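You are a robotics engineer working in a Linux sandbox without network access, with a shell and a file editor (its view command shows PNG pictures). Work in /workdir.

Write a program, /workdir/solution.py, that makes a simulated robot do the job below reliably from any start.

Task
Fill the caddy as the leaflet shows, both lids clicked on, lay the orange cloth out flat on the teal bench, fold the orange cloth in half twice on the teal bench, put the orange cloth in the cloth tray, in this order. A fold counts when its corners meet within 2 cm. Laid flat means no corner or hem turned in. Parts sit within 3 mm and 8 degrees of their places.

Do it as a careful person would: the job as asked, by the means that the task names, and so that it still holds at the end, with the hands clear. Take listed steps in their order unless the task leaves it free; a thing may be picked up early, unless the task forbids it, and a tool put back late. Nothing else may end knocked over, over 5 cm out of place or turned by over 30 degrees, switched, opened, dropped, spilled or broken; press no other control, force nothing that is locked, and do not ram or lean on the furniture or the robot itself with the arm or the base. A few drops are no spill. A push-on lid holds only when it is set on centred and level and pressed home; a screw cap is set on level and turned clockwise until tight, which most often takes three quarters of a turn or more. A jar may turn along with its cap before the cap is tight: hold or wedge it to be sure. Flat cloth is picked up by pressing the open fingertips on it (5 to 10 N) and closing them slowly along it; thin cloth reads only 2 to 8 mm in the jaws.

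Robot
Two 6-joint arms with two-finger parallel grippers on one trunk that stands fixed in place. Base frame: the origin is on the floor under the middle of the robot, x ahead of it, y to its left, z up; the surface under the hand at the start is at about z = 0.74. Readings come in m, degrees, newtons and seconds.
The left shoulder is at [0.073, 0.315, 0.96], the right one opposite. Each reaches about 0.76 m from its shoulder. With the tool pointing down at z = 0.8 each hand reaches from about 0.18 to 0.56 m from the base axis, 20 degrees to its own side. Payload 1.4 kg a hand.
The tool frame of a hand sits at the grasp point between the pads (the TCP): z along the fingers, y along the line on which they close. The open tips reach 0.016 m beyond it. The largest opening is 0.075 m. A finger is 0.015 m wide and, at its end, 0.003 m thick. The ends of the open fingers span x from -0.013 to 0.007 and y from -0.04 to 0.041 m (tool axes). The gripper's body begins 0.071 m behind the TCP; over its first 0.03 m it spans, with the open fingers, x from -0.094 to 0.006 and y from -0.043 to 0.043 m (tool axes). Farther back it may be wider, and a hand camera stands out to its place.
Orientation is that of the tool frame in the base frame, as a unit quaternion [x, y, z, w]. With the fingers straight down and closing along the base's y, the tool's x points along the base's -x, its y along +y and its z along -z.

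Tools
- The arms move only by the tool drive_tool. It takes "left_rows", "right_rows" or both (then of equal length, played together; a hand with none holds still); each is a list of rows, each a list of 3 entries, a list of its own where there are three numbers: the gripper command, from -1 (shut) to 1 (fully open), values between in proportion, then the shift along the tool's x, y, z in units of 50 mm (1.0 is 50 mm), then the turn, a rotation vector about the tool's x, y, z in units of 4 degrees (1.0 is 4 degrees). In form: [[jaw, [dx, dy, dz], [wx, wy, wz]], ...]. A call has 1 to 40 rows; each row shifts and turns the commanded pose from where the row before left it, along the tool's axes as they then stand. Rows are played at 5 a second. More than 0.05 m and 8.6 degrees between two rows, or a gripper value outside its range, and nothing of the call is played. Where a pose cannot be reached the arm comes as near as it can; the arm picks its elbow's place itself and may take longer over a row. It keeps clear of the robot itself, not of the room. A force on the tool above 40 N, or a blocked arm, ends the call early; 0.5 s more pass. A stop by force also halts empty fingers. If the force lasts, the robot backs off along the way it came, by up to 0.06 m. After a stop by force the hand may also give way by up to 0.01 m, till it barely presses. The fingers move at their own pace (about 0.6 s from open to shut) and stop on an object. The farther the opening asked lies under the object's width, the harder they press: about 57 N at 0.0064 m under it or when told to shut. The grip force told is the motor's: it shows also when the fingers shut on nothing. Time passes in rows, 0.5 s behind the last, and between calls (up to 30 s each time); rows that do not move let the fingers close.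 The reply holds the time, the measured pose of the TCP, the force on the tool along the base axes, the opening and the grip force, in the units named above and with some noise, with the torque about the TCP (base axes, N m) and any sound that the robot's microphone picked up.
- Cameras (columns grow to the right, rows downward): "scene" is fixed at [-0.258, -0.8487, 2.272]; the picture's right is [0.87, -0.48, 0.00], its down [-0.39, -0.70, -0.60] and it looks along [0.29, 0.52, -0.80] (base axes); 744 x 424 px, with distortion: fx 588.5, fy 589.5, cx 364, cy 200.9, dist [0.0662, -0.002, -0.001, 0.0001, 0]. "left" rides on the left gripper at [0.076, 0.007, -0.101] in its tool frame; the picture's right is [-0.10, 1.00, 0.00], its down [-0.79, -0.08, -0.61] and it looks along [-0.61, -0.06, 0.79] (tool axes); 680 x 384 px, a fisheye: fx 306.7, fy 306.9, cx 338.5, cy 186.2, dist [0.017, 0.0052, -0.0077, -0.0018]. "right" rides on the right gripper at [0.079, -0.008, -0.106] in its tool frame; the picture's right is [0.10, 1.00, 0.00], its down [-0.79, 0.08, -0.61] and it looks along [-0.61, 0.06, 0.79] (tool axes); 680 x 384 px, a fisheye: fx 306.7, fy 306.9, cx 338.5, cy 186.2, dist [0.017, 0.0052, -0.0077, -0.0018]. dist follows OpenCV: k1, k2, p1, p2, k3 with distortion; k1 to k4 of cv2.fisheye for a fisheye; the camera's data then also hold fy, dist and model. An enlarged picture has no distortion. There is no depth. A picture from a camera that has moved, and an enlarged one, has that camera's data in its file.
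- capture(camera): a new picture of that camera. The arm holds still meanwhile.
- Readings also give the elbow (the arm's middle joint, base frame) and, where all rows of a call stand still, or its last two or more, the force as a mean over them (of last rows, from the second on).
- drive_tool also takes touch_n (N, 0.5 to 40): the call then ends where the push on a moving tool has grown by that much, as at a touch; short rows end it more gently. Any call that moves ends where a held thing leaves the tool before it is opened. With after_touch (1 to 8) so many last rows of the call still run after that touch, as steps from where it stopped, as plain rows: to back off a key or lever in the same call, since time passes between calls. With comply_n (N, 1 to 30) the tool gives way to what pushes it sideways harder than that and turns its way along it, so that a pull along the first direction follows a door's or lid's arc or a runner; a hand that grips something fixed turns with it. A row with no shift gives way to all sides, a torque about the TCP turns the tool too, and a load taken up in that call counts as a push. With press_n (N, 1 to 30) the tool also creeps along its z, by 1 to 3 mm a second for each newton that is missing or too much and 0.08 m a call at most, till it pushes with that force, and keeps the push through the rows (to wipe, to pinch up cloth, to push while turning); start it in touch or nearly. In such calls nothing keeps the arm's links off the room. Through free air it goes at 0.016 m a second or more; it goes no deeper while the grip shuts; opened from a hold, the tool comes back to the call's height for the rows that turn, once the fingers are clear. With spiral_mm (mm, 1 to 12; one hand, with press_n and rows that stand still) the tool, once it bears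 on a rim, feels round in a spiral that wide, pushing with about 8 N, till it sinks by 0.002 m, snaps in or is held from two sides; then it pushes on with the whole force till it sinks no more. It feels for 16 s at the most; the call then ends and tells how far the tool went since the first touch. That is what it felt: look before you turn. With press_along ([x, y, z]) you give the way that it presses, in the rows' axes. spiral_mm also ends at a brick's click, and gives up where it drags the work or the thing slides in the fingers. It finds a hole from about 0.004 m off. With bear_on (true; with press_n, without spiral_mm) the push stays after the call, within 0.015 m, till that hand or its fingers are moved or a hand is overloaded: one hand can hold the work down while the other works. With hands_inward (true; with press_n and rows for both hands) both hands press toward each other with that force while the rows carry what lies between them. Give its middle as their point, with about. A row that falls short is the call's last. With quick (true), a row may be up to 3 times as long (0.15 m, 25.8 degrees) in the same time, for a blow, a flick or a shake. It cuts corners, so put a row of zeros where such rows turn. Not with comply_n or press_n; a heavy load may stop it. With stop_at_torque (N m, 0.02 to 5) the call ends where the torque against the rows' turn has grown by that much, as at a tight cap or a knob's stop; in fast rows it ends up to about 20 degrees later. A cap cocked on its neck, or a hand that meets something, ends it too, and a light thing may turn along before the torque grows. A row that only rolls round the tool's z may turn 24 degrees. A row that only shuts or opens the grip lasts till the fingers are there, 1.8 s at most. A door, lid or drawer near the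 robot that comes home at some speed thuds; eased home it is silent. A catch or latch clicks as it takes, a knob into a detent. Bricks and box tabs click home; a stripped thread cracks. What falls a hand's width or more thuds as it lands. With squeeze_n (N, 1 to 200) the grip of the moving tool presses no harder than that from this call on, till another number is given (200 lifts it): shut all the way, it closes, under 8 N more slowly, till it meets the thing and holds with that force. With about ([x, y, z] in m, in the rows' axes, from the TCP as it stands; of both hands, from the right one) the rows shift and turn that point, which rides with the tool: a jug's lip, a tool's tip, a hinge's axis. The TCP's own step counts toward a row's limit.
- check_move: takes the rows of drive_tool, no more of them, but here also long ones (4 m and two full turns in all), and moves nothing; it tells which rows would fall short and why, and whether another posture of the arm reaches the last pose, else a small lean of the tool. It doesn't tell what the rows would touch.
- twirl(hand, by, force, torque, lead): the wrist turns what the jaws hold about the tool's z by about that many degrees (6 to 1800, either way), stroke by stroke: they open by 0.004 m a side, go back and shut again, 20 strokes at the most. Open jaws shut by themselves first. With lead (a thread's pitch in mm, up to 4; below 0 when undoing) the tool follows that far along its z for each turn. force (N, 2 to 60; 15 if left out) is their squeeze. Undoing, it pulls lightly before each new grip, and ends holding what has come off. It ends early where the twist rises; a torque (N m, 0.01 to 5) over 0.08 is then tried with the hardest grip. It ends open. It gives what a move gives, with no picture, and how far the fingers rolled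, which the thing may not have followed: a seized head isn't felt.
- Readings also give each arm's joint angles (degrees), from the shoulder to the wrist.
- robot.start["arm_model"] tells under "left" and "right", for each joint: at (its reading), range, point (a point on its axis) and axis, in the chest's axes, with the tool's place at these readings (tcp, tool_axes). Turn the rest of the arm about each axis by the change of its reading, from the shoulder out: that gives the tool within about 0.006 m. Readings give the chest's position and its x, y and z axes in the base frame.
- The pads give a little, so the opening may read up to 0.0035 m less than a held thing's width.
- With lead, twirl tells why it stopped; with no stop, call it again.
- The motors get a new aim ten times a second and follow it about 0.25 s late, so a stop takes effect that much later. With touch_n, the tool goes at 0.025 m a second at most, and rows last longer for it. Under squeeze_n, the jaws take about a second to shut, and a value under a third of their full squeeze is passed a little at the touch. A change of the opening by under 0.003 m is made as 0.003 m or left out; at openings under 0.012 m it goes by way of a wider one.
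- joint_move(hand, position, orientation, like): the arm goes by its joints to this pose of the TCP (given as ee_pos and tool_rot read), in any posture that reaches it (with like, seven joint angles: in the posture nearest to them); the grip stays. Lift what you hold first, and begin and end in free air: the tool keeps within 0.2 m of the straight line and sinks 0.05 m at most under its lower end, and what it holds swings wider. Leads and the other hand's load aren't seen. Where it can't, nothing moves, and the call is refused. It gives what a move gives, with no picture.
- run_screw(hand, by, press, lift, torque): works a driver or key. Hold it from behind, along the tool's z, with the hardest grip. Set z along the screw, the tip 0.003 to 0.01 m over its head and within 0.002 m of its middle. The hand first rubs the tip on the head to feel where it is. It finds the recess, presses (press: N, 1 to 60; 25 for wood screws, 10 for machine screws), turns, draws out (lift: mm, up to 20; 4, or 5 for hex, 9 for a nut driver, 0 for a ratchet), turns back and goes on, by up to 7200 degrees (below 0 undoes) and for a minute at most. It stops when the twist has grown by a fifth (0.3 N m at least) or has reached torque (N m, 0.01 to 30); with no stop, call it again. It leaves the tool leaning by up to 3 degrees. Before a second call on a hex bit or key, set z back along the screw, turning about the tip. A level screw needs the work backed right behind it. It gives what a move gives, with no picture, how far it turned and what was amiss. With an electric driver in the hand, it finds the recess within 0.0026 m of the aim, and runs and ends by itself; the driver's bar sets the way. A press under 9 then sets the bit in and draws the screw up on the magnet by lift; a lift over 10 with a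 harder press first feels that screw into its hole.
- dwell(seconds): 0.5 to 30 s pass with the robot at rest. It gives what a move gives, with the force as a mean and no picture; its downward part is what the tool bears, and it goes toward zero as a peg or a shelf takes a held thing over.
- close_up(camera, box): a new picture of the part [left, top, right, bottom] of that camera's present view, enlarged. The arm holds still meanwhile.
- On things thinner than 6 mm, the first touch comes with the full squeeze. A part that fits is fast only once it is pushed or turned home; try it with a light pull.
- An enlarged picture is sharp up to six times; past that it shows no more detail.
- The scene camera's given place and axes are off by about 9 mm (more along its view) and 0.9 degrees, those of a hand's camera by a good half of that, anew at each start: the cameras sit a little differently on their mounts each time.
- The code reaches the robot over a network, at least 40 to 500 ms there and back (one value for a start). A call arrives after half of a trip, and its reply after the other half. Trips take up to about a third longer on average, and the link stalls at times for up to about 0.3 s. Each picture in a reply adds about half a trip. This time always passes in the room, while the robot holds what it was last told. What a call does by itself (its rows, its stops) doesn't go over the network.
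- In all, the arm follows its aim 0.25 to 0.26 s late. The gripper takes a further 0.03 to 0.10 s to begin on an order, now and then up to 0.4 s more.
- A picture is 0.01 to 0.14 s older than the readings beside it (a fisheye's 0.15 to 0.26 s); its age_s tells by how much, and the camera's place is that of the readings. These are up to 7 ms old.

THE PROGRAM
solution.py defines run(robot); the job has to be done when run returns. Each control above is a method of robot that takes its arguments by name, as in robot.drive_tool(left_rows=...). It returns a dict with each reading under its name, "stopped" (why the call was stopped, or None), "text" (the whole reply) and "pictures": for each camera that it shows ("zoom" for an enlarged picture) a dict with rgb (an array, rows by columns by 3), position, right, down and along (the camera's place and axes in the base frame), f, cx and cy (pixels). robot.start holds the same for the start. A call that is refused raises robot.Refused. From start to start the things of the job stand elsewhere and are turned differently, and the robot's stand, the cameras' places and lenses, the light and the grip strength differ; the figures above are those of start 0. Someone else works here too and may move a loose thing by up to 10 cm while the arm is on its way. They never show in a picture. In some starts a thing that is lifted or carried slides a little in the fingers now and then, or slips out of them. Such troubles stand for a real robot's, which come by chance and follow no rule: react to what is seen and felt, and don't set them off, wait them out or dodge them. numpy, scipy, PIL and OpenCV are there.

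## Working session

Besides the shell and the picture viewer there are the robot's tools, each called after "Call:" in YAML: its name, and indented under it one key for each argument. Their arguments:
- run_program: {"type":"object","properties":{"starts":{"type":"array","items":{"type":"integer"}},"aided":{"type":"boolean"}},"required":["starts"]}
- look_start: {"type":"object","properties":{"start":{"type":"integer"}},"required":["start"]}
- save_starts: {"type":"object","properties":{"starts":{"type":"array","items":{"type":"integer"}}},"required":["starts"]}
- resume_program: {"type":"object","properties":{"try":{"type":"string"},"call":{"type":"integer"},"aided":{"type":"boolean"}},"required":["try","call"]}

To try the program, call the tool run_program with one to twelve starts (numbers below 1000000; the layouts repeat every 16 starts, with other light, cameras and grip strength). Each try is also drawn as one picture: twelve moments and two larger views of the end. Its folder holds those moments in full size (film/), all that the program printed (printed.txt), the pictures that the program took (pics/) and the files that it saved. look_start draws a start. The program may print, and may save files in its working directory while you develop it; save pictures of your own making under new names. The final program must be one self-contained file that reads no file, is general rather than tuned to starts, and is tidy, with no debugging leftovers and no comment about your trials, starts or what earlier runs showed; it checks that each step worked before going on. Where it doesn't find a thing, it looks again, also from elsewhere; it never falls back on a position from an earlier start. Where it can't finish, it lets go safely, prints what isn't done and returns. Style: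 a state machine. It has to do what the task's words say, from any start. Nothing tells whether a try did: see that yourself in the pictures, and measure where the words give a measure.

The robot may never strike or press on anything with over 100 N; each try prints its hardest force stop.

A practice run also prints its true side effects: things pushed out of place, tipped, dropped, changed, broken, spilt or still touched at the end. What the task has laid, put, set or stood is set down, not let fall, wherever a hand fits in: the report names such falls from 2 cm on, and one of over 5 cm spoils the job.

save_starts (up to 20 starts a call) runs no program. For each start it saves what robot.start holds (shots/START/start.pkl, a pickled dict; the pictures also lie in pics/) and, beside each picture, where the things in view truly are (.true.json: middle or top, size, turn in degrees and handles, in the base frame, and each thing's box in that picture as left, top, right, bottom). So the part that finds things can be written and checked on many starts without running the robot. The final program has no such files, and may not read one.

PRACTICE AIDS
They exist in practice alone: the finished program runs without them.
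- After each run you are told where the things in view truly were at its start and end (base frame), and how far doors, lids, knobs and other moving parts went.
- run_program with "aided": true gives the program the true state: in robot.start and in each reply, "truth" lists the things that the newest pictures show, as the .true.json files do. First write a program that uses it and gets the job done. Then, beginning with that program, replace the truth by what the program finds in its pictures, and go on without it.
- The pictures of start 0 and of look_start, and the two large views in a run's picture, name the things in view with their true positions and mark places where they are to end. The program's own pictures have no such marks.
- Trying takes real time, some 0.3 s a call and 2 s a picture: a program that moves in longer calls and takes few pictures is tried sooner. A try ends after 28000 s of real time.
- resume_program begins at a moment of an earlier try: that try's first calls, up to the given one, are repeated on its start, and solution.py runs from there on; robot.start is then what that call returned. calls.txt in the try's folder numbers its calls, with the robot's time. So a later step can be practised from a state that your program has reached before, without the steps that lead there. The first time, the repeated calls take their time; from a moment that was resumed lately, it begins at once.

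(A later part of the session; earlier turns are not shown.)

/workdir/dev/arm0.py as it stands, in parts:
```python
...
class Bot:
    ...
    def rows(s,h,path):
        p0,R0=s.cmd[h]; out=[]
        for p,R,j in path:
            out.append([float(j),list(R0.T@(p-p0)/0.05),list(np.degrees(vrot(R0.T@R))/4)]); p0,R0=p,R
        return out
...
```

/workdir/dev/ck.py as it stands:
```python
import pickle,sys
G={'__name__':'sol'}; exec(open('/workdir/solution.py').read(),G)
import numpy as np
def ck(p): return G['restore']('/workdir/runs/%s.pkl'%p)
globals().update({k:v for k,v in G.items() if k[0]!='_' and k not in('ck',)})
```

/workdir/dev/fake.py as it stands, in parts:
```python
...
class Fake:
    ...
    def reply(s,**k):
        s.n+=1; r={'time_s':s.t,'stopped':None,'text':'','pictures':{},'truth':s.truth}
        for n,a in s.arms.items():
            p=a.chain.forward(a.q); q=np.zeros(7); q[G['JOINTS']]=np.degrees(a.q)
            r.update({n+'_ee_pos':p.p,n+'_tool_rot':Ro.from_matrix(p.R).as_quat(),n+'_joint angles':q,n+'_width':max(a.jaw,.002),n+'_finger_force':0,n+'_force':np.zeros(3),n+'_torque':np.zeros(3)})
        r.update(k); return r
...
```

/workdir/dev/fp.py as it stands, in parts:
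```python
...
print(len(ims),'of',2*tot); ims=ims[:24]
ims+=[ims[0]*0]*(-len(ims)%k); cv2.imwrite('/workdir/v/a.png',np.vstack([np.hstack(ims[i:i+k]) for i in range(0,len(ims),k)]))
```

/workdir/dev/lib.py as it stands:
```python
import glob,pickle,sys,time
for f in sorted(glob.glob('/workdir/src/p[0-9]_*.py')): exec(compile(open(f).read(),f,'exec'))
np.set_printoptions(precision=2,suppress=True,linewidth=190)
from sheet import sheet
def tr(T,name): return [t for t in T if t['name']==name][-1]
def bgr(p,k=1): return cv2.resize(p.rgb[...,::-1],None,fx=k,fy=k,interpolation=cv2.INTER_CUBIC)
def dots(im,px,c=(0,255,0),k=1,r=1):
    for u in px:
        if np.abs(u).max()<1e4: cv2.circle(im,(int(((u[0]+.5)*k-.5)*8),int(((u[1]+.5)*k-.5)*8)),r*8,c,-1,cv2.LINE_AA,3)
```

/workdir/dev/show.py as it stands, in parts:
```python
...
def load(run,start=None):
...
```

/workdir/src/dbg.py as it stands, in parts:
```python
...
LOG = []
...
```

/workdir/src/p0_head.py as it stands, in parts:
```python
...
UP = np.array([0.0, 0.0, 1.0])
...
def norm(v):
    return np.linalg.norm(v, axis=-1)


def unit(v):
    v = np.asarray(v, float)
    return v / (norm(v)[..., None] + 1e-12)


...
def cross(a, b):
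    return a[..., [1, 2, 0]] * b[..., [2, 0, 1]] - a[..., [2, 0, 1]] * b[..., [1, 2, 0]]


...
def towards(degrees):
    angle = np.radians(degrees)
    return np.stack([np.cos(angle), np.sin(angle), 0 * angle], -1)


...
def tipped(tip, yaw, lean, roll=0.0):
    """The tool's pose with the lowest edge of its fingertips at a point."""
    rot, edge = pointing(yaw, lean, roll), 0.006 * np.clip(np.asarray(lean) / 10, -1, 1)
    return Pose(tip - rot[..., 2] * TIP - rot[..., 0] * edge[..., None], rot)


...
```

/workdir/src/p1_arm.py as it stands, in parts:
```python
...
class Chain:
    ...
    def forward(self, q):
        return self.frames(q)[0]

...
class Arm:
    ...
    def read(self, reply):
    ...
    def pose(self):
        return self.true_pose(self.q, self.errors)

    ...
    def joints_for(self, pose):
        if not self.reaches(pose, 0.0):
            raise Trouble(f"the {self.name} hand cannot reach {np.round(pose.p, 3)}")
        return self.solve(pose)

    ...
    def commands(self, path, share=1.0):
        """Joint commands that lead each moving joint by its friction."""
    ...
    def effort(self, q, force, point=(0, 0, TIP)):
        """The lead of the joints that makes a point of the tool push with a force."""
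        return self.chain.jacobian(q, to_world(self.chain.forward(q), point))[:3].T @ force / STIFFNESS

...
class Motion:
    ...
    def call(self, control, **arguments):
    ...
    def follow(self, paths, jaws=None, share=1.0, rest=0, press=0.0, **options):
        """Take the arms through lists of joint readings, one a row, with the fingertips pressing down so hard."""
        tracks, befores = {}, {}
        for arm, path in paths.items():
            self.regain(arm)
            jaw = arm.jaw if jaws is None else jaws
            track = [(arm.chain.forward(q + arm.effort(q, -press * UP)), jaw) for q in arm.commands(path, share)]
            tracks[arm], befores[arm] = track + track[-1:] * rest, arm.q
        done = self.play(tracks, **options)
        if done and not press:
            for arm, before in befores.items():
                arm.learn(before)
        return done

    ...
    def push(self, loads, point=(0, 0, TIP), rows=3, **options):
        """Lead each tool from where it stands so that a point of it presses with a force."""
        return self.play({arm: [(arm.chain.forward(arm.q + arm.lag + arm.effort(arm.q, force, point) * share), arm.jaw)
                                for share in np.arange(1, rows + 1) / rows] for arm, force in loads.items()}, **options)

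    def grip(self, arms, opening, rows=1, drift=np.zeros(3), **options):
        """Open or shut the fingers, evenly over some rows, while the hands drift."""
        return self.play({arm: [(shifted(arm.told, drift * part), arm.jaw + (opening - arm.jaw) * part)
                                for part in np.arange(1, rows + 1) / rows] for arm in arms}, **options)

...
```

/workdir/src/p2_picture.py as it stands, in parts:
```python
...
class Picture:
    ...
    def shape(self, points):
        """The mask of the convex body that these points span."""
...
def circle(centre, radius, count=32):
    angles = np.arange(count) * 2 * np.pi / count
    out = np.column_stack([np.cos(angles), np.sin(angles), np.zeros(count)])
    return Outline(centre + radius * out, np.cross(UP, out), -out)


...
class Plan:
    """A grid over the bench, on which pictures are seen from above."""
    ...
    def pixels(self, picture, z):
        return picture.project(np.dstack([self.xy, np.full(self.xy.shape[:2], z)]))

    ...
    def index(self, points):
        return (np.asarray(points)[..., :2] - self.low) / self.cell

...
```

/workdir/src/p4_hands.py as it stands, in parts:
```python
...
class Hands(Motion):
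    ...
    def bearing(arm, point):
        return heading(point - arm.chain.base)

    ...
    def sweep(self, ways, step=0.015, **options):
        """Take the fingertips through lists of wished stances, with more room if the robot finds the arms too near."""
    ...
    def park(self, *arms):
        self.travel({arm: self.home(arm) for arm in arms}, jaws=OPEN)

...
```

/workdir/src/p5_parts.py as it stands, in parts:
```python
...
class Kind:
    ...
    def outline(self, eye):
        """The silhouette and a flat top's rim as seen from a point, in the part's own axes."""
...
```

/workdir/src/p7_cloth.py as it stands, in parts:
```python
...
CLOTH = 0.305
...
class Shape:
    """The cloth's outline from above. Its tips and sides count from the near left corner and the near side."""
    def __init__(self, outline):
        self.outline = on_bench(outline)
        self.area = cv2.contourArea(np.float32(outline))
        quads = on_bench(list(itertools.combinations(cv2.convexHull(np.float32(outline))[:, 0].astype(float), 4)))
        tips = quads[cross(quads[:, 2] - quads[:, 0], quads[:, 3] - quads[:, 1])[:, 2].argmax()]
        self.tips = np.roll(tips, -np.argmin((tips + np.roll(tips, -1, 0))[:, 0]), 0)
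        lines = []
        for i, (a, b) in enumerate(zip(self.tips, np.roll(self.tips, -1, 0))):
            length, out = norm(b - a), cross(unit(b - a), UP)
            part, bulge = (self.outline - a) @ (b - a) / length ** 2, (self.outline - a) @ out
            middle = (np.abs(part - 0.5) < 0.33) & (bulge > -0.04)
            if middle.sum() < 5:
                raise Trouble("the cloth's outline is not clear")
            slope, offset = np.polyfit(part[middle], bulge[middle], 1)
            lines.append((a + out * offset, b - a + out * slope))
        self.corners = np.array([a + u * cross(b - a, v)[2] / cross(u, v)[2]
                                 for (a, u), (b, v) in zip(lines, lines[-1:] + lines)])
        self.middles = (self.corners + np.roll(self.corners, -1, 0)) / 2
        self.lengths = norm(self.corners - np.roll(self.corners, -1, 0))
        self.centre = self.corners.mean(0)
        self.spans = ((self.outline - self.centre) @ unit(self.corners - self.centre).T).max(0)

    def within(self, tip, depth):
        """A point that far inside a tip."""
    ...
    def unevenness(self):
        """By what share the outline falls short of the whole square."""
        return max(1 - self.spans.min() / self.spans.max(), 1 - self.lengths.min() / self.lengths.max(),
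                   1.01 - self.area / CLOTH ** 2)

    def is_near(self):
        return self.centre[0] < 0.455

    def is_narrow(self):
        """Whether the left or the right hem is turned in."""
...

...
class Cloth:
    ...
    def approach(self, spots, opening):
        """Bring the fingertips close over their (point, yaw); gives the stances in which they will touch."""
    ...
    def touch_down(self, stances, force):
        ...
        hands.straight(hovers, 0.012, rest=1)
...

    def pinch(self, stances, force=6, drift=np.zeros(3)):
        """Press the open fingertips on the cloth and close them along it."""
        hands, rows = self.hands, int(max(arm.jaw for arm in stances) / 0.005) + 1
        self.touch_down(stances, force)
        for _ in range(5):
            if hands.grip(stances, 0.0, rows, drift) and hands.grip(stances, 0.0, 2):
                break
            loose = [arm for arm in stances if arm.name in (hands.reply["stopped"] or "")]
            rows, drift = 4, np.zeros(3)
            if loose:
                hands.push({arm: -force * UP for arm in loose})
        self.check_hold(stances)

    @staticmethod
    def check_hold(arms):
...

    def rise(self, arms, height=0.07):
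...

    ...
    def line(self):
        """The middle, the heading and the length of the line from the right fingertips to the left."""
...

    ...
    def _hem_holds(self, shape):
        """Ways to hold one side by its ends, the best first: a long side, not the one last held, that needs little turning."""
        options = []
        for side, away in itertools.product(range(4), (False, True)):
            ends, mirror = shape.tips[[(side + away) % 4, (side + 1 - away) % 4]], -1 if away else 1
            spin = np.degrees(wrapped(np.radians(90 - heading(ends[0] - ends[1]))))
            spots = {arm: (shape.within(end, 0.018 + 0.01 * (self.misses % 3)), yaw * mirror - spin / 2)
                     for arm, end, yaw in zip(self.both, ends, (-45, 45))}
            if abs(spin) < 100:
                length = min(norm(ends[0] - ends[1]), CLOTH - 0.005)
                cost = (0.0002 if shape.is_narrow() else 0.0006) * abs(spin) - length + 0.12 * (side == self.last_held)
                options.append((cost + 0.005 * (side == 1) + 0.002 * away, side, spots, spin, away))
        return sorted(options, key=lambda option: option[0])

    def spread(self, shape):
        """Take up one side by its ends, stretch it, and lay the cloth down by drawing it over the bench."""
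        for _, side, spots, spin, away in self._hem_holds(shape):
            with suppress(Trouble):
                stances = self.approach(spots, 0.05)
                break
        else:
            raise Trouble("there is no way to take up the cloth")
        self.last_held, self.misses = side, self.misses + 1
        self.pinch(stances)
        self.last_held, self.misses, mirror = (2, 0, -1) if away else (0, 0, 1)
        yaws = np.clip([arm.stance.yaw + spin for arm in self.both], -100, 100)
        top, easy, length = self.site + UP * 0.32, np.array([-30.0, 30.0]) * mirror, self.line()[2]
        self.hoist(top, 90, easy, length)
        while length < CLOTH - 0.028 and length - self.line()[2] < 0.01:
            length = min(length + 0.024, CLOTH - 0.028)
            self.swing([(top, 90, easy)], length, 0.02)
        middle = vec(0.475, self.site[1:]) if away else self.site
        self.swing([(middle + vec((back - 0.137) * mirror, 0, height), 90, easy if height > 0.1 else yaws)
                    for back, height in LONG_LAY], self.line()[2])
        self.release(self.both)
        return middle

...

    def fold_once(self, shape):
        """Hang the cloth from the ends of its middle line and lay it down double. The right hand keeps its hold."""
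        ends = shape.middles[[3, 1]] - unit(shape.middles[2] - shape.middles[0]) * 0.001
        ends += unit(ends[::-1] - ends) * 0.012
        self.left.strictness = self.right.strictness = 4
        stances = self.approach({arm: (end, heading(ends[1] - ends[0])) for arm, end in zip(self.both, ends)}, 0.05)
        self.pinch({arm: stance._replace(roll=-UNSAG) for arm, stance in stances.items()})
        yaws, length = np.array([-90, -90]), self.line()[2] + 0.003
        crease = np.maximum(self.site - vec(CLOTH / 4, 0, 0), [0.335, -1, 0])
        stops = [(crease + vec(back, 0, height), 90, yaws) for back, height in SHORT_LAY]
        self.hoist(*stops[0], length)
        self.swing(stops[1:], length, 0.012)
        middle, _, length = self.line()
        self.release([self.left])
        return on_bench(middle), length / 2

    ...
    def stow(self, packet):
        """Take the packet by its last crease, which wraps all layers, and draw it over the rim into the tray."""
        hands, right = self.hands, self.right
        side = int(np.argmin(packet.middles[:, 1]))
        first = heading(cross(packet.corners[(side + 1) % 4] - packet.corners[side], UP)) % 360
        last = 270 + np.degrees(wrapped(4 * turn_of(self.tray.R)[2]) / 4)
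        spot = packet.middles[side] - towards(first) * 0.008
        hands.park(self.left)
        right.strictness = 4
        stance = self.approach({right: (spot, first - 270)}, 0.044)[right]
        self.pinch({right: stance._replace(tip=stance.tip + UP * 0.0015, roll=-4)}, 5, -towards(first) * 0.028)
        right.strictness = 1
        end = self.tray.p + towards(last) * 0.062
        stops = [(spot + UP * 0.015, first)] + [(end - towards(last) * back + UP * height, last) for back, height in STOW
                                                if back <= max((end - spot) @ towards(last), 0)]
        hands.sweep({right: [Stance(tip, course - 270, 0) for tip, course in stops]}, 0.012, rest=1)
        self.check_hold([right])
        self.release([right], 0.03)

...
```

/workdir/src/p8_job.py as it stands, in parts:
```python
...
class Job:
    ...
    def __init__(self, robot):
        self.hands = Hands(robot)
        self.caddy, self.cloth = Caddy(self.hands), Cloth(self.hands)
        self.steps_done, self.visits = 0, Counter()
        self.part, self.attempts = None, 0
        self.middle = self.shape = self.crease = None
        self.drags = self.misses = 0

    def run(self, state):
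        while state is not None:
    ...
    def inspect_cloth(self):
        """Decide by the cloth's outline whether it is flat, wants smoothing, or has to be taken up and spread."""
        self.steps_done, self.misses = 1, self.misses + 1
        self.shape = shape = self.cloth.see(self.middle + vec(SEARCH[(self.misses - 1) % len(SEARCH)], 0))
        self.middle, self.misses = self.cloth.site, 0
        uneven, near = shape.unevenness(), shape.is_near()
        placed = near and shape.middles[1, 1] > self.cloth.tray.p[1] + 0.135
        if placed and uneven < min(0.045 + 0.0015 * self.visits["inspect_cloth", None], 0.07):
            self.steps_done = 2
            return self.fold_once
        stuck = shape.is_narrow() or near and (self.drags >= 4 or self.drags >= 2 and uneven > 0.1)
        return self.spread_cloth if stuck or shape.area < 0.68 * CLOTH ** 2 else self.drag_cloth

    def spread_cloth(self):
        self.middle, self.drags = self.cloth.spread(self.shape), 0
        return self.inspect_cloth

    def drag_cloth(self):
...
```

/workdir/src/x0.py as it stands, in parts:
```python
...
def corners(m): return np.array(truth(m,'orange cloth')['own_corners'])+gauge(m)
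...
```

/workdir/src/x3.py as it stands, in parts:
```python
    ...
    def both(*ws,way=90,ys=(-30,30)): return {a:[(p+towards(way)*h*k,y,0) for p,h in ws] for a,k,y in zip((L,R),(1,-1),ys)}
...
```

```bash
cd /workdir/dev; cat > tk4.py <<'E'
"""tk4.py RUN:START:see:cornerpos ... zoom on a corner in all four pictures"""
from show import *
import sys
ims=[]
for a in sys.argv[1:]:
    run,s,j,pos=map(int,a.split(':')); LOG,calls,P=load(run,s); E=[e for e in LOG if e[0]=='see']; e=E[j]; n=e[1]
    tip=e[4][pos]; pl=Plan(tip-.055,tip+.055,.11/250); ps=[P[q] for q in range(n-4,n+1) if q in P and P[q].tool.p[2]>.88]
    ps=sorted(ps,key=lambda p:-p.read(p.clear,pl.pixels(p,.742)).mean()+norm(p.pose.p[:2]-tip))[:1]
    for p in ps:
        im=np.uint8(p.read(p.rgb,pl.pixels(p,.742)))[...,::-1].copy()
        for i,q in enumerate(e[5]): u=pl.index(q); cv2.circle(im,(int(u[1]),int(u[0])),3,(0,0,0),1)
        z=e[5][np.argmin(norm(e[5][:,:2]-tip))][2]
        im=im[::-1,::-1][:250,:250].copy(); cv2.putText(im,f'{a} z{z*1e3-740:.0f}',(3,12),0,.42,(0,255,255),1); ims.append(im)
    del LOG,calls,P
k=6; ims+=[ims[0]*0]*(-len(ims)%k); cv2.imwrite('/workdir/v/a.png',np.vstack([np.hstack(ims[i:i+k]) for i in range(0,len(ims),k)]))
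E
python3 tk4.py 99:7:1:1 99:7:2:1 99:7:3:1 99:7:4:1 99:7:5:1 99:7:6:1 97:2:1:1 97:2:2:1 97:2:3:1 97:2:6:1 97:2:7:1 97:2:8:1 97:4:1:1 97:4:2:1 97:4:3:1 97:4:6:1 99:6:9:1 99:6:10:1 98:15:4:1 98:15:5:1 98:15:6:1 97:3:4:1 97:3:5:1 97:3:8:1
```

```text
(no output)
```

View /workdir/v/a.png

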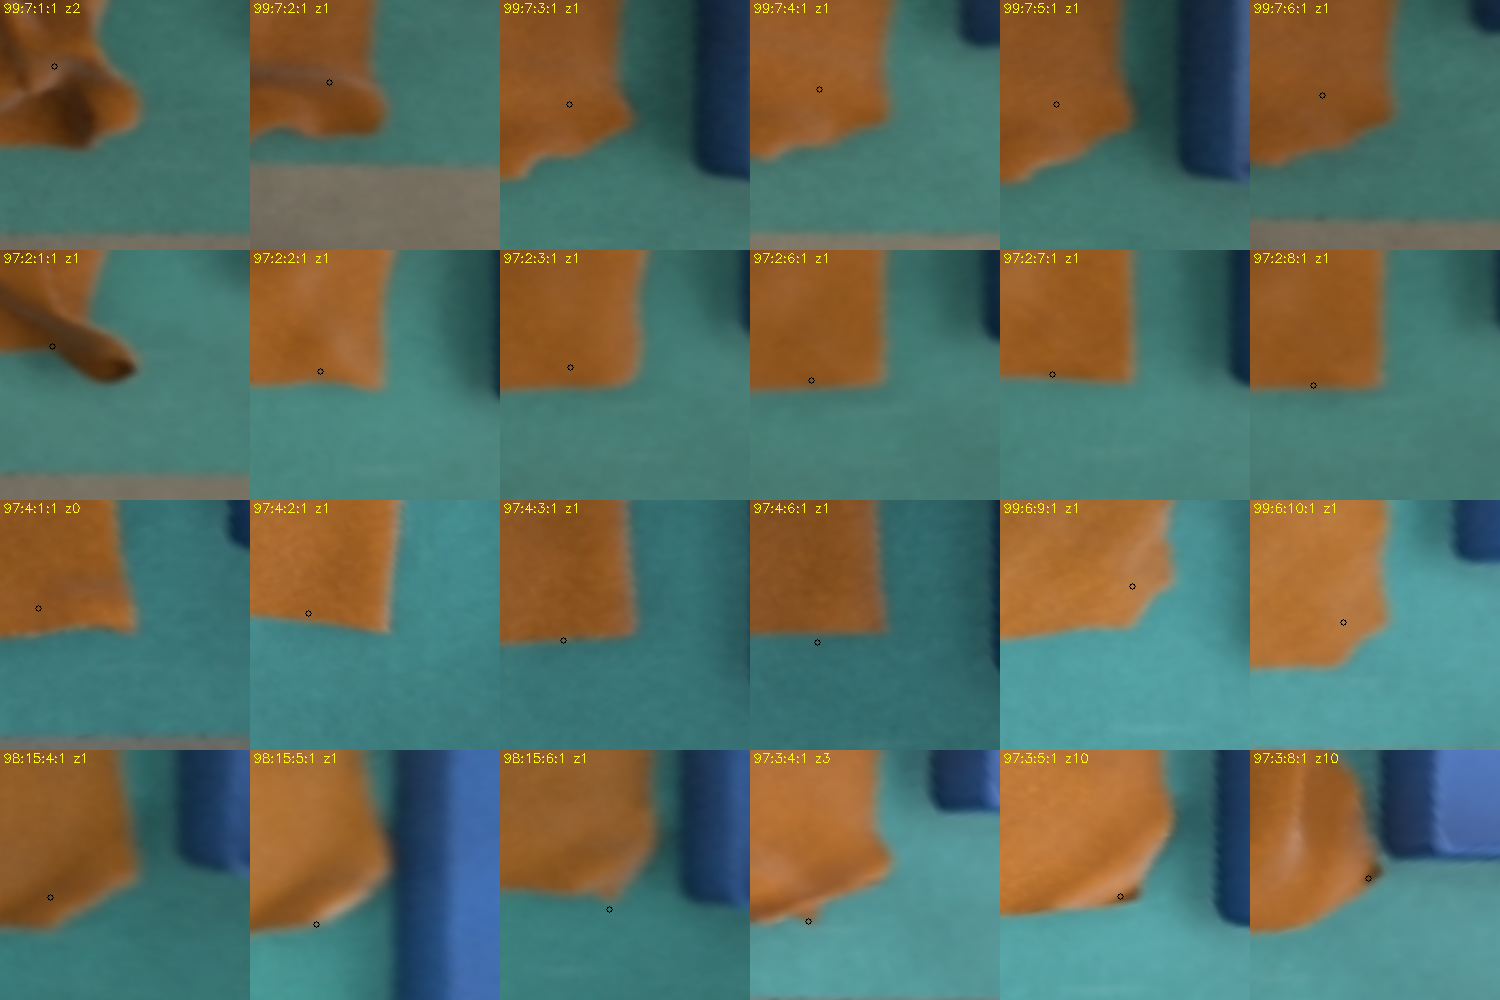

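```bash
cd /workdir/dev; cat > tk5.py <<'E'
from ck import *
D=pickle.load(open('sees.pkl','rb')); rows=[]
for d in D:
    try: s=Shape(d['outline'])
    except Exception: continue
    if s.area<.93*CLOTH**2 or d['act'][0]!='d': continue
    t=d['true']; o=[np.argmin(norm((t-c)[:,:2])) for c in s.corners]; t=t[o]
    u=unit(s.corners-s.centre)
    # local sharpness: area of outline near the tip
    for k in range(4):
        tip=s.outline[np.argmax(s.outline@u[k])]; dep=(tip-s.outline)@u[k]; lat=cross(u[k],s.outline-tip)[:,2]
        w=[np.ptp(lat[dep<=h]) for h in (.008,.014)]
        off=(s.corners-t)[:,:2]; off=off-np.median(off,0)
        rows.append((d['run'],d['n'],k,s.is_near(),(s.corners[k]-tip)@u[k]*1e3,w[0]*1e3,w[1]*1e3,norm(off[k])*1e3,t[k,2]*1e3-740,s.unevenness(),s.is_narrow(),norm(s.outline-s.corners[k]).min()*1e3))
R=np.array([r[2:] for r in rows],float)
near=(R[:,1]>0)&(R[:,8]==0)
for nm,c in (('gap',2),('w8',3),('w14',4),('min',9)):
    print(nm,'good',np.percentile(R[near&(R[:,5]<9),c],[5,50,90,97,100]).round(1),'bad',np.sort(R[near&(R[:,5]>13),c]).round().astype(int))
for r in rows:
    if r[3] and not r[10] and (r[7]>13 or r[5]>27 or r[11]>8): print(r[0][1:],r[1],r[2],'gap %.0f w8 %.0f w14 %.0f off %.0f z %.0f U%.3f min %.0f'%(*r[4:10],r[11]))
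E
python3 tk5.py | cut -c1-250 | head -90
```

```text
gap good [-5.5  0.9  7.1  8.6 11.3] bad [-10 -10  -6  -5  -5  -3  -2  -2  -2  -1   0   0   1   3   4   6   7  12
  13  14  14  15  15  15  15  15  16  17  18  19  20  25]
w8 good [13.8 19.8 27.6 29.7 36.8] bad [11 11 12 14 14 14 14 16 16 16 16 17 17 20 20 20 23 27 28 28 29 30 31 31
 35 36 38 39 40 42 44 44]
w14 good [23.7 31.1 41.  41.8 49.5] bad [16 20 21 22 23 23 25 26 27 27 27 27 27 31 34 34 35 38 44 44 45 47 47 50
 50 52 52 54 59 60 62 62]
min good [ 0.7  3.5  7.7 10.5 12.7] bad [ 1  1  1  2  2  2  3  3  3  3  4  4  5  5  8 13 13 13 14 15 15 16 16 16
 17 18 20 21 22 22 24 25]
97_start1 110 3 gap 0 w8 28 w14 44 off 16 z 1 U0.033 min 4
97_start13 111 3 gap 8 w8 28 w14 35 off 1 z 1 U0.048 min 9
97_start13 127 3 gap 8 w8 28 w14 41 off 3 z 1 U0.052 min 8
97_start13 143 3 gap 7 w8 27 w14 35 off 3 z 1 U0.047 min 9
97_start13 159 3 gap 8 w8 28 w14 41 off 3 z 1 U0.052 min 8
97_start13 175 3 gap 8 w8 28 w14 41 off 3 z 1 U0.046 min 8
97_start13 191 3 gap 7 w8 30 w14 38 off 3 z 1 U0.053 min 7
97_start13 207 3 gap 7 w8 30 w14 41 off 3 z 1 U0.043 min 7
97_start13 239 3 gap 7 w8 30 w14 38 off 3 z 1 U0.049 min 7
97_start13 287 3 gap 7 w8 28 w14 41 off 3 z 1 U0.048 min 7
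97_start13 301 3 gap 8 w8 28 w14 44 off 3 z 1 U0.057 min 8
97_start13 316 3 gap 7 w8 28 w14 41 off 2 z 1 U0.049 min 7
97_start3 151 1 gap 14 w8 27 w14 50 off 16 z 10 U0.122 min 14
97_start3 441 0 gap 15 w8 11 w14 21 off 22 z 23 U0.116 min 24
97_start3 441 1 gap 6 w8 16 w14 25 off 27 z 26 U0.116 min 8
97_start3 474 0 gap 5 w8 28 w14 40 off 5 z 1 U0.076 min 10
97_start3 474 1 gap 15 w8 44 w14 54 off 26 z 23 U0.076 min 15
97_start3 507 0 gap 6 w8 31 w14 37 off 3 z 1 U0.060 min 6
97_start3 507 1 gap 14 w8 44 w14 52 off 24 z 18 U0.060 min 17
97_start5 141 3 gap 3 w8 30 w14 32 off 1 z 16 U0.075 min 9
97_start5 378 0 gap 25 w8 28 w14 34 off 20 z 9 U0.094 min 25
97_start5 395 0 gap 9 w8 27 w14 34 off 13 z 9 U0.079 min 10
97_start5 428 0 gap 9 w8 31 w14 40 off 7 z 9 U0.054 min 9
97_start6 148 0 gap 8 w8 18 w14 31 off 6 z 1 U0.120 min 9
97_start6 148 3 gap -10 w8 11 w14 23 off 26 z 4 U0.120 min 3
97_start8 100 2 gap 6 w8 30 w14 41 off 3 z 1 U0.046 min 6
97_start9 663 1 gap 7 w8 14 w14 47 off 24 z 10 U0.046 min 13
98_start10 94 2 gap 15 w8 23 w14 35 off 20 z 1 U0.106 min 16
98_start11 135 0 gap 11 w8 27 w14 35 off 6 z 1 U0.096 min 13
98_start11 135 2 gap -1 w8 14 w14 27 off 15 z 4 U0.096 min 1
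98_start11 135 3 gap 3 w8 20 w14 34 off 15 z 1 U0.096 min 13
98_start12 96 1 gap 15 w8 30 w14 44 off 26 z 1 U0.068 min 15
98_start12 96 3 gap 7 w8 17 w14 35 off 3 z 1 U0.068 min 9
98_start12 128 1 gap 11 w8 27 w14 41 off 4 z 1 U0.034 min 11
98_start12 128 3 gap 5 w8 28 w14 41 off 3 z 1 U0.034 min 5
98_start15 177 0 gap 2 w8 28 w14 37 off 2 z 2 U0.044 min 3
98_start15 177 1 gap 12 w8 40 w14 52 off 15 z 1 U0.044 min 13
98_start2 144 1 gap 13 w8 40 w14 47 off 13 z 1 U0.051 min 16
98_start2 144 2 gap 7 w8 31 w14 45 off 3 z 1 U0.051 min 7
98_start6 115 1 gap 5 w8 28 w14 41 off 3 z 1 U0.043 min 6
98_start6 115 3 gap 9 w8 37 w14 50 off 3 z 1 U0.043 min 9
98_start7 160 0 gap 0 w8 17 w14 26 off 23 z 3 U0.071 min 3
98_start7 160 3 gap 9 w8 28 w14 37 off 3 z 1 U0.071 min 9
98_start9 195 1 gap 4 w8 37 w14 44 off 8 z 1 U0.029 min 6
99_start1 174 2 gap 11 w8 25 w14 41 off 1 z 1 U0.060 min 11
99_start1 205 2 gap 9 w8 25 w14 41 off 3 z 1 U0.049 min 9
99_start10 146 0 gap 9 w8 26 w14 34 off 13 z 5 U0.089 min 10
99_start10 178 3 gap -2 w8 31 w14 38 off 16 z 1 U0.036 min 2
99_start12 184 2 gap -5 w8 20 w14 31 off 14 z 1 U0.089 min 5
99_start12 284 2 gap -5 w8 20 w14 27 off 13 z 1 U0.087 min 3
99_start14 167 0 gap 1 w8 16 w14 27 off 44 z 1 U0.161 min 2
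99_start14 167 1 gap 9 w8 21 w14 30 off 11 z 12 U0.161 min 12
99_start14 243 0 gap 4 w8 16 w14 27 off 35 z 1 U0.117 min 4
99_start14 280 0 gap -10 w8 12 w14 16 off 44 z 1 U0.148 min 1
99_start14 280 1 gap 6 w8 14 w14 24 off 9 z 10 U0.148 min 11
99_start3 234 1 gap -6 w8 17 w14 27 off 13 z 11 U0.066 min 5
99_start3 234 2 gap 8 w8 21 w14 42 off 8 z 24 U0.066 min 12
99_start3 267 2 gap 8 w8 26 w14 44 off 7 z 24 U0.075 min 10
99_start3 306 1 gap 15 w8 31 w14 47 off 19 z 9 U0.066 min 16
99_start6 238 1 gap 12 w8 40 w14 48 off 11 z 1 U0.059 min 15
99_start7 122 1 gap 17 w8 35 w14 50 off 41 z 1 U0.076 min 22
99_start7 122 2 gap 13 w8 29 w14 45 off 27 z 1 U0.076 min 16
99_start7 154 1 gap 16 w8 39 w14 59 off 36 z 1 U0.070 min 18
99_start7 154 2 gap 8 w8 24 w14 37 off 8 z 1 U0.070 min 12
99_start7 191 0 gap -2 w8 14 w14 22 off 21 z 10 U0.084 min 2
99_start7 191 1 gap 20 w8 42 w14 62 off 35 z 1 U0.084 min 21
99_start7 191 2 gap 11 w8 22 w14 37 off 11 z 3 U0.084 min 12
99_start7 223 0 gap -3 w8 14 w14 20 off 20 z 10 U0.070 min 3
99_start7 223 1 gap 19 w8 36 w14 60 off 34 z 1 U0.070 min 22
99_start7 223 2 gap 7 w8 24 w14 35 off 5 z 1 U0.070 min 11
99_start7 255 0 gap -2 w8 16 w14 23 off 16 z 10 U0.070 min 1
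99_start7 255 1 gap 18 w8 38 w14 62 off 33 z 1 U0.070 min 20
```

```bash
cd /workdir/dev; python3 - <<'E'
import json,numpy as np
for s in range(16):
    T=json.load(open(f'/workdir/shots/{s}/pics/000_scene.true.json'))['things']
    tr=[t for t in T if t['name']=='cloth tray' and 'centre' in t][0]['centre']
    P=sorted((round(t['centre'][1]-tr[1]-.305,3),t['centre'][0],t['name'].split()[-1]) for t in T if 'centre' in t and t['name'].split()[-1] in('dispenser','tube','dropper','blower','lid'))
    print(s,P[:2])
E
cat sum.sh ss.sh dry.sh
```

```text
0 [(0.185, 0.36, 'lid'), (0.28, 0.371, 'blower')]
for d in $(ls -d /workdir/runs/$1_start* | sort -t t -k3 -n); do echo "== ${d##*/}"; grep -E "${G:-^see|TROU|EXC}" $d/say.txt | sed -E "${SED:-s/ at \[[^]]*\]//; s/ span \[[^]]*\]//; s/see cloth //}" | cut -c1-${W:-170}; done
G="${G:-^see (pack|tray)|TROU|EXC|checkpoint.*(fold_once)|CAP|far|seen|peek|flip|lay}" SED="s/ span \[[^]]*\]//; s/ t=.*//; s/ top / t/; s/ U0.... at \[[^]]*\]//; s/, /,/g; s/ cam \[[^]]*\]//; s/^ +//; s/seen [0-9]+ /seen /" W=170 bash sum.sh $1 | awk '/^seen/ {printf " %s", $0; next} {printf "\n%s", $0}'
for k in "$@"; do b=$((k%16)); n=$(ls ../runs/018_start$b/ck* | grep -o 'ck[0-9]*' | tr -d ck); echo "== $k"; K=$k python3 fake.py 018_start$b $n v | grep -E "${G:-EXC|calls|UNRE|pinch}" | cut -c1-${W:-60} | awk '{printf "%s | ", $0} END {print ""}'; done
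Traceback (most recent call last):
  File "<stdin>", line 4, in <module>
IndexError: list index out of range
```

```bash
cd /workdir/dev; python3 - <<'E'
import json,numpy as np
for s in range(16):
    T=json.load(open(f'/workdir/shots/{s}/pics/000_scene.true.json'))['things']
    tr=[t for t in T if t['name']=='cloth tray'][0]; tr=tr.get('centre') or tr['top']
    P=sorted((round(t['centre'][1]-tr[1]-.305,3),t['centre'][0],t['name'].split()[-1]) for t in T if 'centre' in t and t['name'].split()[-1] in('dispenser','tube','dropper','blower','lid'))
    print(s,P[:2])
E
```

```text
0 [(0.185, 0.36, 'lid'), (0.28, 0.371, 'blower')]
1 [(0.109, 0.551, 'blower'), (0.185, 0.417, 'lid')]
2 [(0.202, 0.48, 'blower'), (0.293, 0.389, 'tube')]
3 [(0.145, 0.316, 'lid'), (0.187, 0.459, 'dispenser')]
4 [(0.266, 0.353, 'dispenser'), (0.34, 0.251, 'lid')]
5 [(0.114, 0.544, 'dispenser'), (0.19, 0.347, 'tube')]
6 [(0.166, 0.475, 'dropper'), (0.187, 0.333, 'tube')]
7 [(0.12, 0.286, 'dispenser'), (0.127, 0.48, 'lid')]
8 [(0.197, 0.467, 'blower'), (0.199, 0.299, 'lid')]
9 [(0.156, 0.457, 'blower'), (0.228, 0.442, 'lid')]
10 [(0.156, 0.478, 'blower'), (0.181, 0.282, 'tube')]
11 [(0.105, 0.545, 'dispenser'), (0.2, 0.6, 'lid')]
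12 [(0.186, 0.476, 'tube'), (0.294, 0.446, 'blower')]
13 [(0.113, 0.214, 'lid'), (0.192, 0.331, 'tube')]
14 [(0.099, 0.307, 'dispenser'), (0.2, 0.379, 'tube')]
15 [(0.199, 0.448, 'blower'), (0.333, 0.279, 'lid')]
```

```bash
cd /workdir/src; cp p7_cloth.py old7j.txt; python3 - <<'E'
import re
def sub(f,a,b):
    s=open(f).read(); assert s.count(a)==1,(f,a,s.count(a)); open(f,'w').write(s.replace(a,b))
sub('p1_arm.py','''            jaw = arm.jaw if jaws is None else jaws
            track = [(arm.chain.forward(q + arm.effort(q, -press * UP)), jaw) for q in arm.commands(path, share)]
''','''            openings = np.broadcast_to(arm.jaw if jaws is None else jaws, len(path))
            track = [(arm.chain.forward(q + arm.effort(q, -press * UP)), jaw)
                     for q, jaw in zip(arm.commands(path, share), openings)]
''')
f='p7_cloth.py'
sub(f,'''        self.spans = ((self.outline - self.centre) @ unit(self.corners - self.centre).T).max(0)
''','''        self.spans = ((self.outline - self.centre) @ unit(self.corners - self.centre).T).max(0)
        self.bluntness = norm(self.corners - self.centre) - self.spans
''')
sub(f,'''    def pinch(self, stances, force=6, drift=np.zeros(3)):
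        """Press the open fingertips on the cloth and close them along it."""
        hands, rows = self.hands, int(max(arm.jaw for arm in stances) / 0.005) + 1
        self.touch_down(stances, force)
        for _ in range(5):
            if hands.grip(stances, 0.0, rows, drift) and hands.grip(stances, 0.0, 2):
                break
            loose = [arm for arm in stances if arm.name in (hands.reply["stopped"] or "")]
            rows, drift = 4, np.zeros(3)
            if loose:
                hands.push({arm: -force * UP for arm in loose})
        self.check_hold(stances)
''','''    def pinch(self, stances, force=6):
        """Press the open fingertips on the cloth and close them along it."""
        self.touch_down(stances, force)
        self.shut(stances, int(max(arm.jaw for arm in stances) / 0.005) + 1, force)

    def shut(self, arms, rows, force):
        """Close the fingers to the end, although the cloth may shift in them and stop the call."""
        hands = self.hands
        for _ in range(5):
            if hands.grip(arms, 0.0, rows) and hands.grip(arms, 0.0, 2):
                break
            loose, rows = [arm for arm in arms if arm.name in (hands.reply["stopped"] or "")], 4
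            if loose:
                hands.push({arm: -force * UP for arm in loose})
        self.check_hold(arms)
''')
sub(f,"0.018 + 0.01 * (self.misses % 3)","0.027 + 0.008 * (self.misses % 3)")
sub(f,'''                stances = self.approach(spots, 0.05)
                break''','''                stances = self.approach(spots, 0.046)
                break''')
sub(f,'''        while length < CLOTH - 0.028 and length - self.line()[2] < 0.01:
            length = min(length + 0.024, CLOTH - 0.028)''','''        while length < CLOTH - 0.04 and length - self.line()[2] < 0.01:
            length = min(length + 0.024, CLOTH - 0.04)''')
sub(f,'''    def fold_once(self, shape):''','''    def scrape(self, shape):
        """Press on the bluntest corner and slide inward, which unrolls what is turned under there."""
        hands, corner = self.hands, int(shape.bluntness.argmax())
        arm, way = self.both[corner in (1, 2)], unit(shape.centre - shape.corners[corner])
        spot = shape.centre - way * (shape.spans[corner] - 0.006)
        hands.park(self.both[arm is self.left])
        stance = self.approach({arm: (spot, hands.bearing(arm, spot))}, 0.0)[arm]
        for stroke in range(2):
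            start = stance._replace(tip=stance.tip + way * 0.012 * stroke)
            self.touch_down({arm: start}, 4)
            hands.sweep({arm: [start._replace(tip=start.tip + way * 0.028)]}, 0.006, press=4, rest=1)
            self.rise([arm], 0.03)

    def fold_once(self, shape):''')
sub(f,'''        spot = packet.middles[side] - towards(first) * 0.008
        hands.park(self.left)
        right.strictness = 4
        stance = self.approach({right: (spot, first - 270)}, 0.044)[right]
        self.pinch({right: stance._replace(tip=stance.tip + UP * 0.0015, roll=-4)}, 5, -towards(first) * 0.028)
        right.strictness = 1
''','''        spot = packet.middles[side] - towards(first) * GRASP[0]
        hands.park(self.left)
        right.strictness = 4
        stance = self.approach({right: (spot + towards(first) * GRASP[1] / 2, first - 270)}, GRASP[1])[right]
        stance = stance._replace(tip=stance.tip + UP * 0.0015, roll=GRASP[2])
        self.touch_down({right: stance}, 5)
        parts = np.linspace(0, 1, 12)[1:]
        hands.follow({right: [right.joints_for(tipped(*stance._replace(tip=stance.tip - towards(first) * GRASP[3] * part)))
                              for part in np.minimum(1.15 * parts, 1)]}, GRASP[1] * (1 - parts), press=5)
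        self.shut([right], 2, 5)
        right.strictness = 1
''')
sub(f,"FAN = (","GRASP = (0.026, 0.044, 4, 0.024)\nFAN = (")
f='p8_job.py'
sub(f,'''        if placed and uneven < min(0.045 + 0.0015 * self.visits["inspect_cloth", None], 0.07):
            self.steps_done = 2
            return self.fold_once
''','''        blunt = shape.bluntness.max() > 0.0115 + 0.001 * self.visits["scrape_corner", None]
        if placed and not blunt and uneven < min(0.045 + 0.0015 * self.visits["inspect_cloth", None], 0.07):
            self.steps_done = 2
            return self.fold_once
        if blunt and near and self.drags >= 2 and uneven < 0.1 and not shape.is_narrow() and not self.scraped:
            return self.scrape_corner
''')
sub(f,'''        self.middle, self.drags = self.cloth.spread(self.shape), 0
        return self.inspect_cloth
''','''        self.middle, self.drags, self.scraped = self.cloth.spread(self.shape), 0, False
        return self.inspect_cloth

    def scrape_corner(self):
        self.drags, self.scraped = 0, True
        self.cloth.scrape(self.shape)
        return self.inspect_cloth
''')
sub(f,"        self.drags = self.misses = 0\n","        self.drags = self.misses = 0\n        self.scraped = False\n")
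E
grep -n "roll" p0_head.py | head -3; cat ../dev/fake.py | head -40
```

```text
27:Stance = namedtuple("Stance", "tip yaw lean roll", defaults=(0.0, 0.0))
92:def pointing(yaw=0.0, lean=0.0, roll=0.0):
93:    """Tool axes: the camera looks along yaw; the fingers lean that way, and roll to its left."""
"""kinematic dry run: python3 fake.py RUN_START CALL"""
import sys,pickle,os,numpy as np,copy
from scipy.spatial.transform import Rotation as Ro
G={'__name__':'sol','FAKE':int(os.environ.get('K',0))}; exec(compile(open('/workdir/solution.py').read(),'solution.py','exec'),G)
class Fake:
    class Refused(Exception): pass
    def __init__(s,run,call):
        LOG=pickle.load(open(f'/workdir/runs/{run}/log.pkl','rb')); C=[e for e in LOG if e[0]=='call' and e[1]<=call]
        st=pickle.load(open('/workdir/shots/%d/start.pkl'%(int(run.split('start')[1])%16),'rb'))
        s.start={**st,**[e[4] for e in C if 'left_ee_pos' in e[4]][-1]}; s.start['pictures']=st['pictures']; s.t=0; s.n=0
        s.arms={n:G['Arm'](n,st) for n in ('left','right')}
        for a in s.arms.values(): a.read(s.start); a.told=a.chain.forward(a.q)
        s.truth=[t for e in C for t in e[4].get('truth',[])]
    def reply(s,**k):
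        s.n+=1; r={'time_s':s.t,'stopped':None,'text':'','pictures':{},'truth':s.truth}
        for n,a in s.arms.items():
            p=a.chain.forward(a.q); q=np.zeros(7); q[G['JOINTS']]=np.degrees(a.q)
            r.update({n+'_ee_pos':p.p,n+'_tool_rot':Ro.from_matrix(p.R).as_quat(),n+'_joint angles':q,n+'_width':max(a.jaw,.002),n+'_finger_force':0,n+'_force':np.zeros(3),n+'_torque':np.zeros(3)})
        r.update(k); return r
    def drive_tool(s,**k):
        for n,a in s.arms.items():
            rows=k.get(n+'_rows') or []
            for j,d,w in rows:
                a.told=G['Pose'](a.told.p+a.told.R@np.array(d)*.05,a.told.R@G['turn'](np.radians(w)*4)); a.jaw=(j+1)/2*.075
                q=a.chain.inverse(a.told)
                if a.chain.room(q)<-.01: print('UNREACHABLE',s.n,n,a.told.p)
                else: a.q=a.q+np.sign(q-a.q)*np.maximum(np.abs(q-a.q)-a.drag[1],0)
            if rows: dt=len(rows)*.2
        s.t+=dt+.8; return s.reply()
    def joint_move(s,hand,position,orientation,like=None):
        a=s.arms[hand]; a.told=G['Pose'](np.array(position),Ro.from_quat(orientation).as_matrix()); return s.reply()
    def dwell(s,seconds): s.t+=seconds; return s.reply()
    def pic(s,camera):
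        d=dict(s.start['pictures'][camera])
        if camera in s.arms:
            a=s.arms[camera]; t=a.chain.forward(a.q); R=t.R@a.mount.R
            d.update(position=t.p+t.R@a.mount.p,right=R[:,0],down=R[:,1],along=R[:,2])
        return d
    def capture(s,camera): return s.reply(pictures={camera:s.pic(camera)})
    def close_up(s,camera,box): return s.reply(pictures={'zoom':s.pic(camera)})
```

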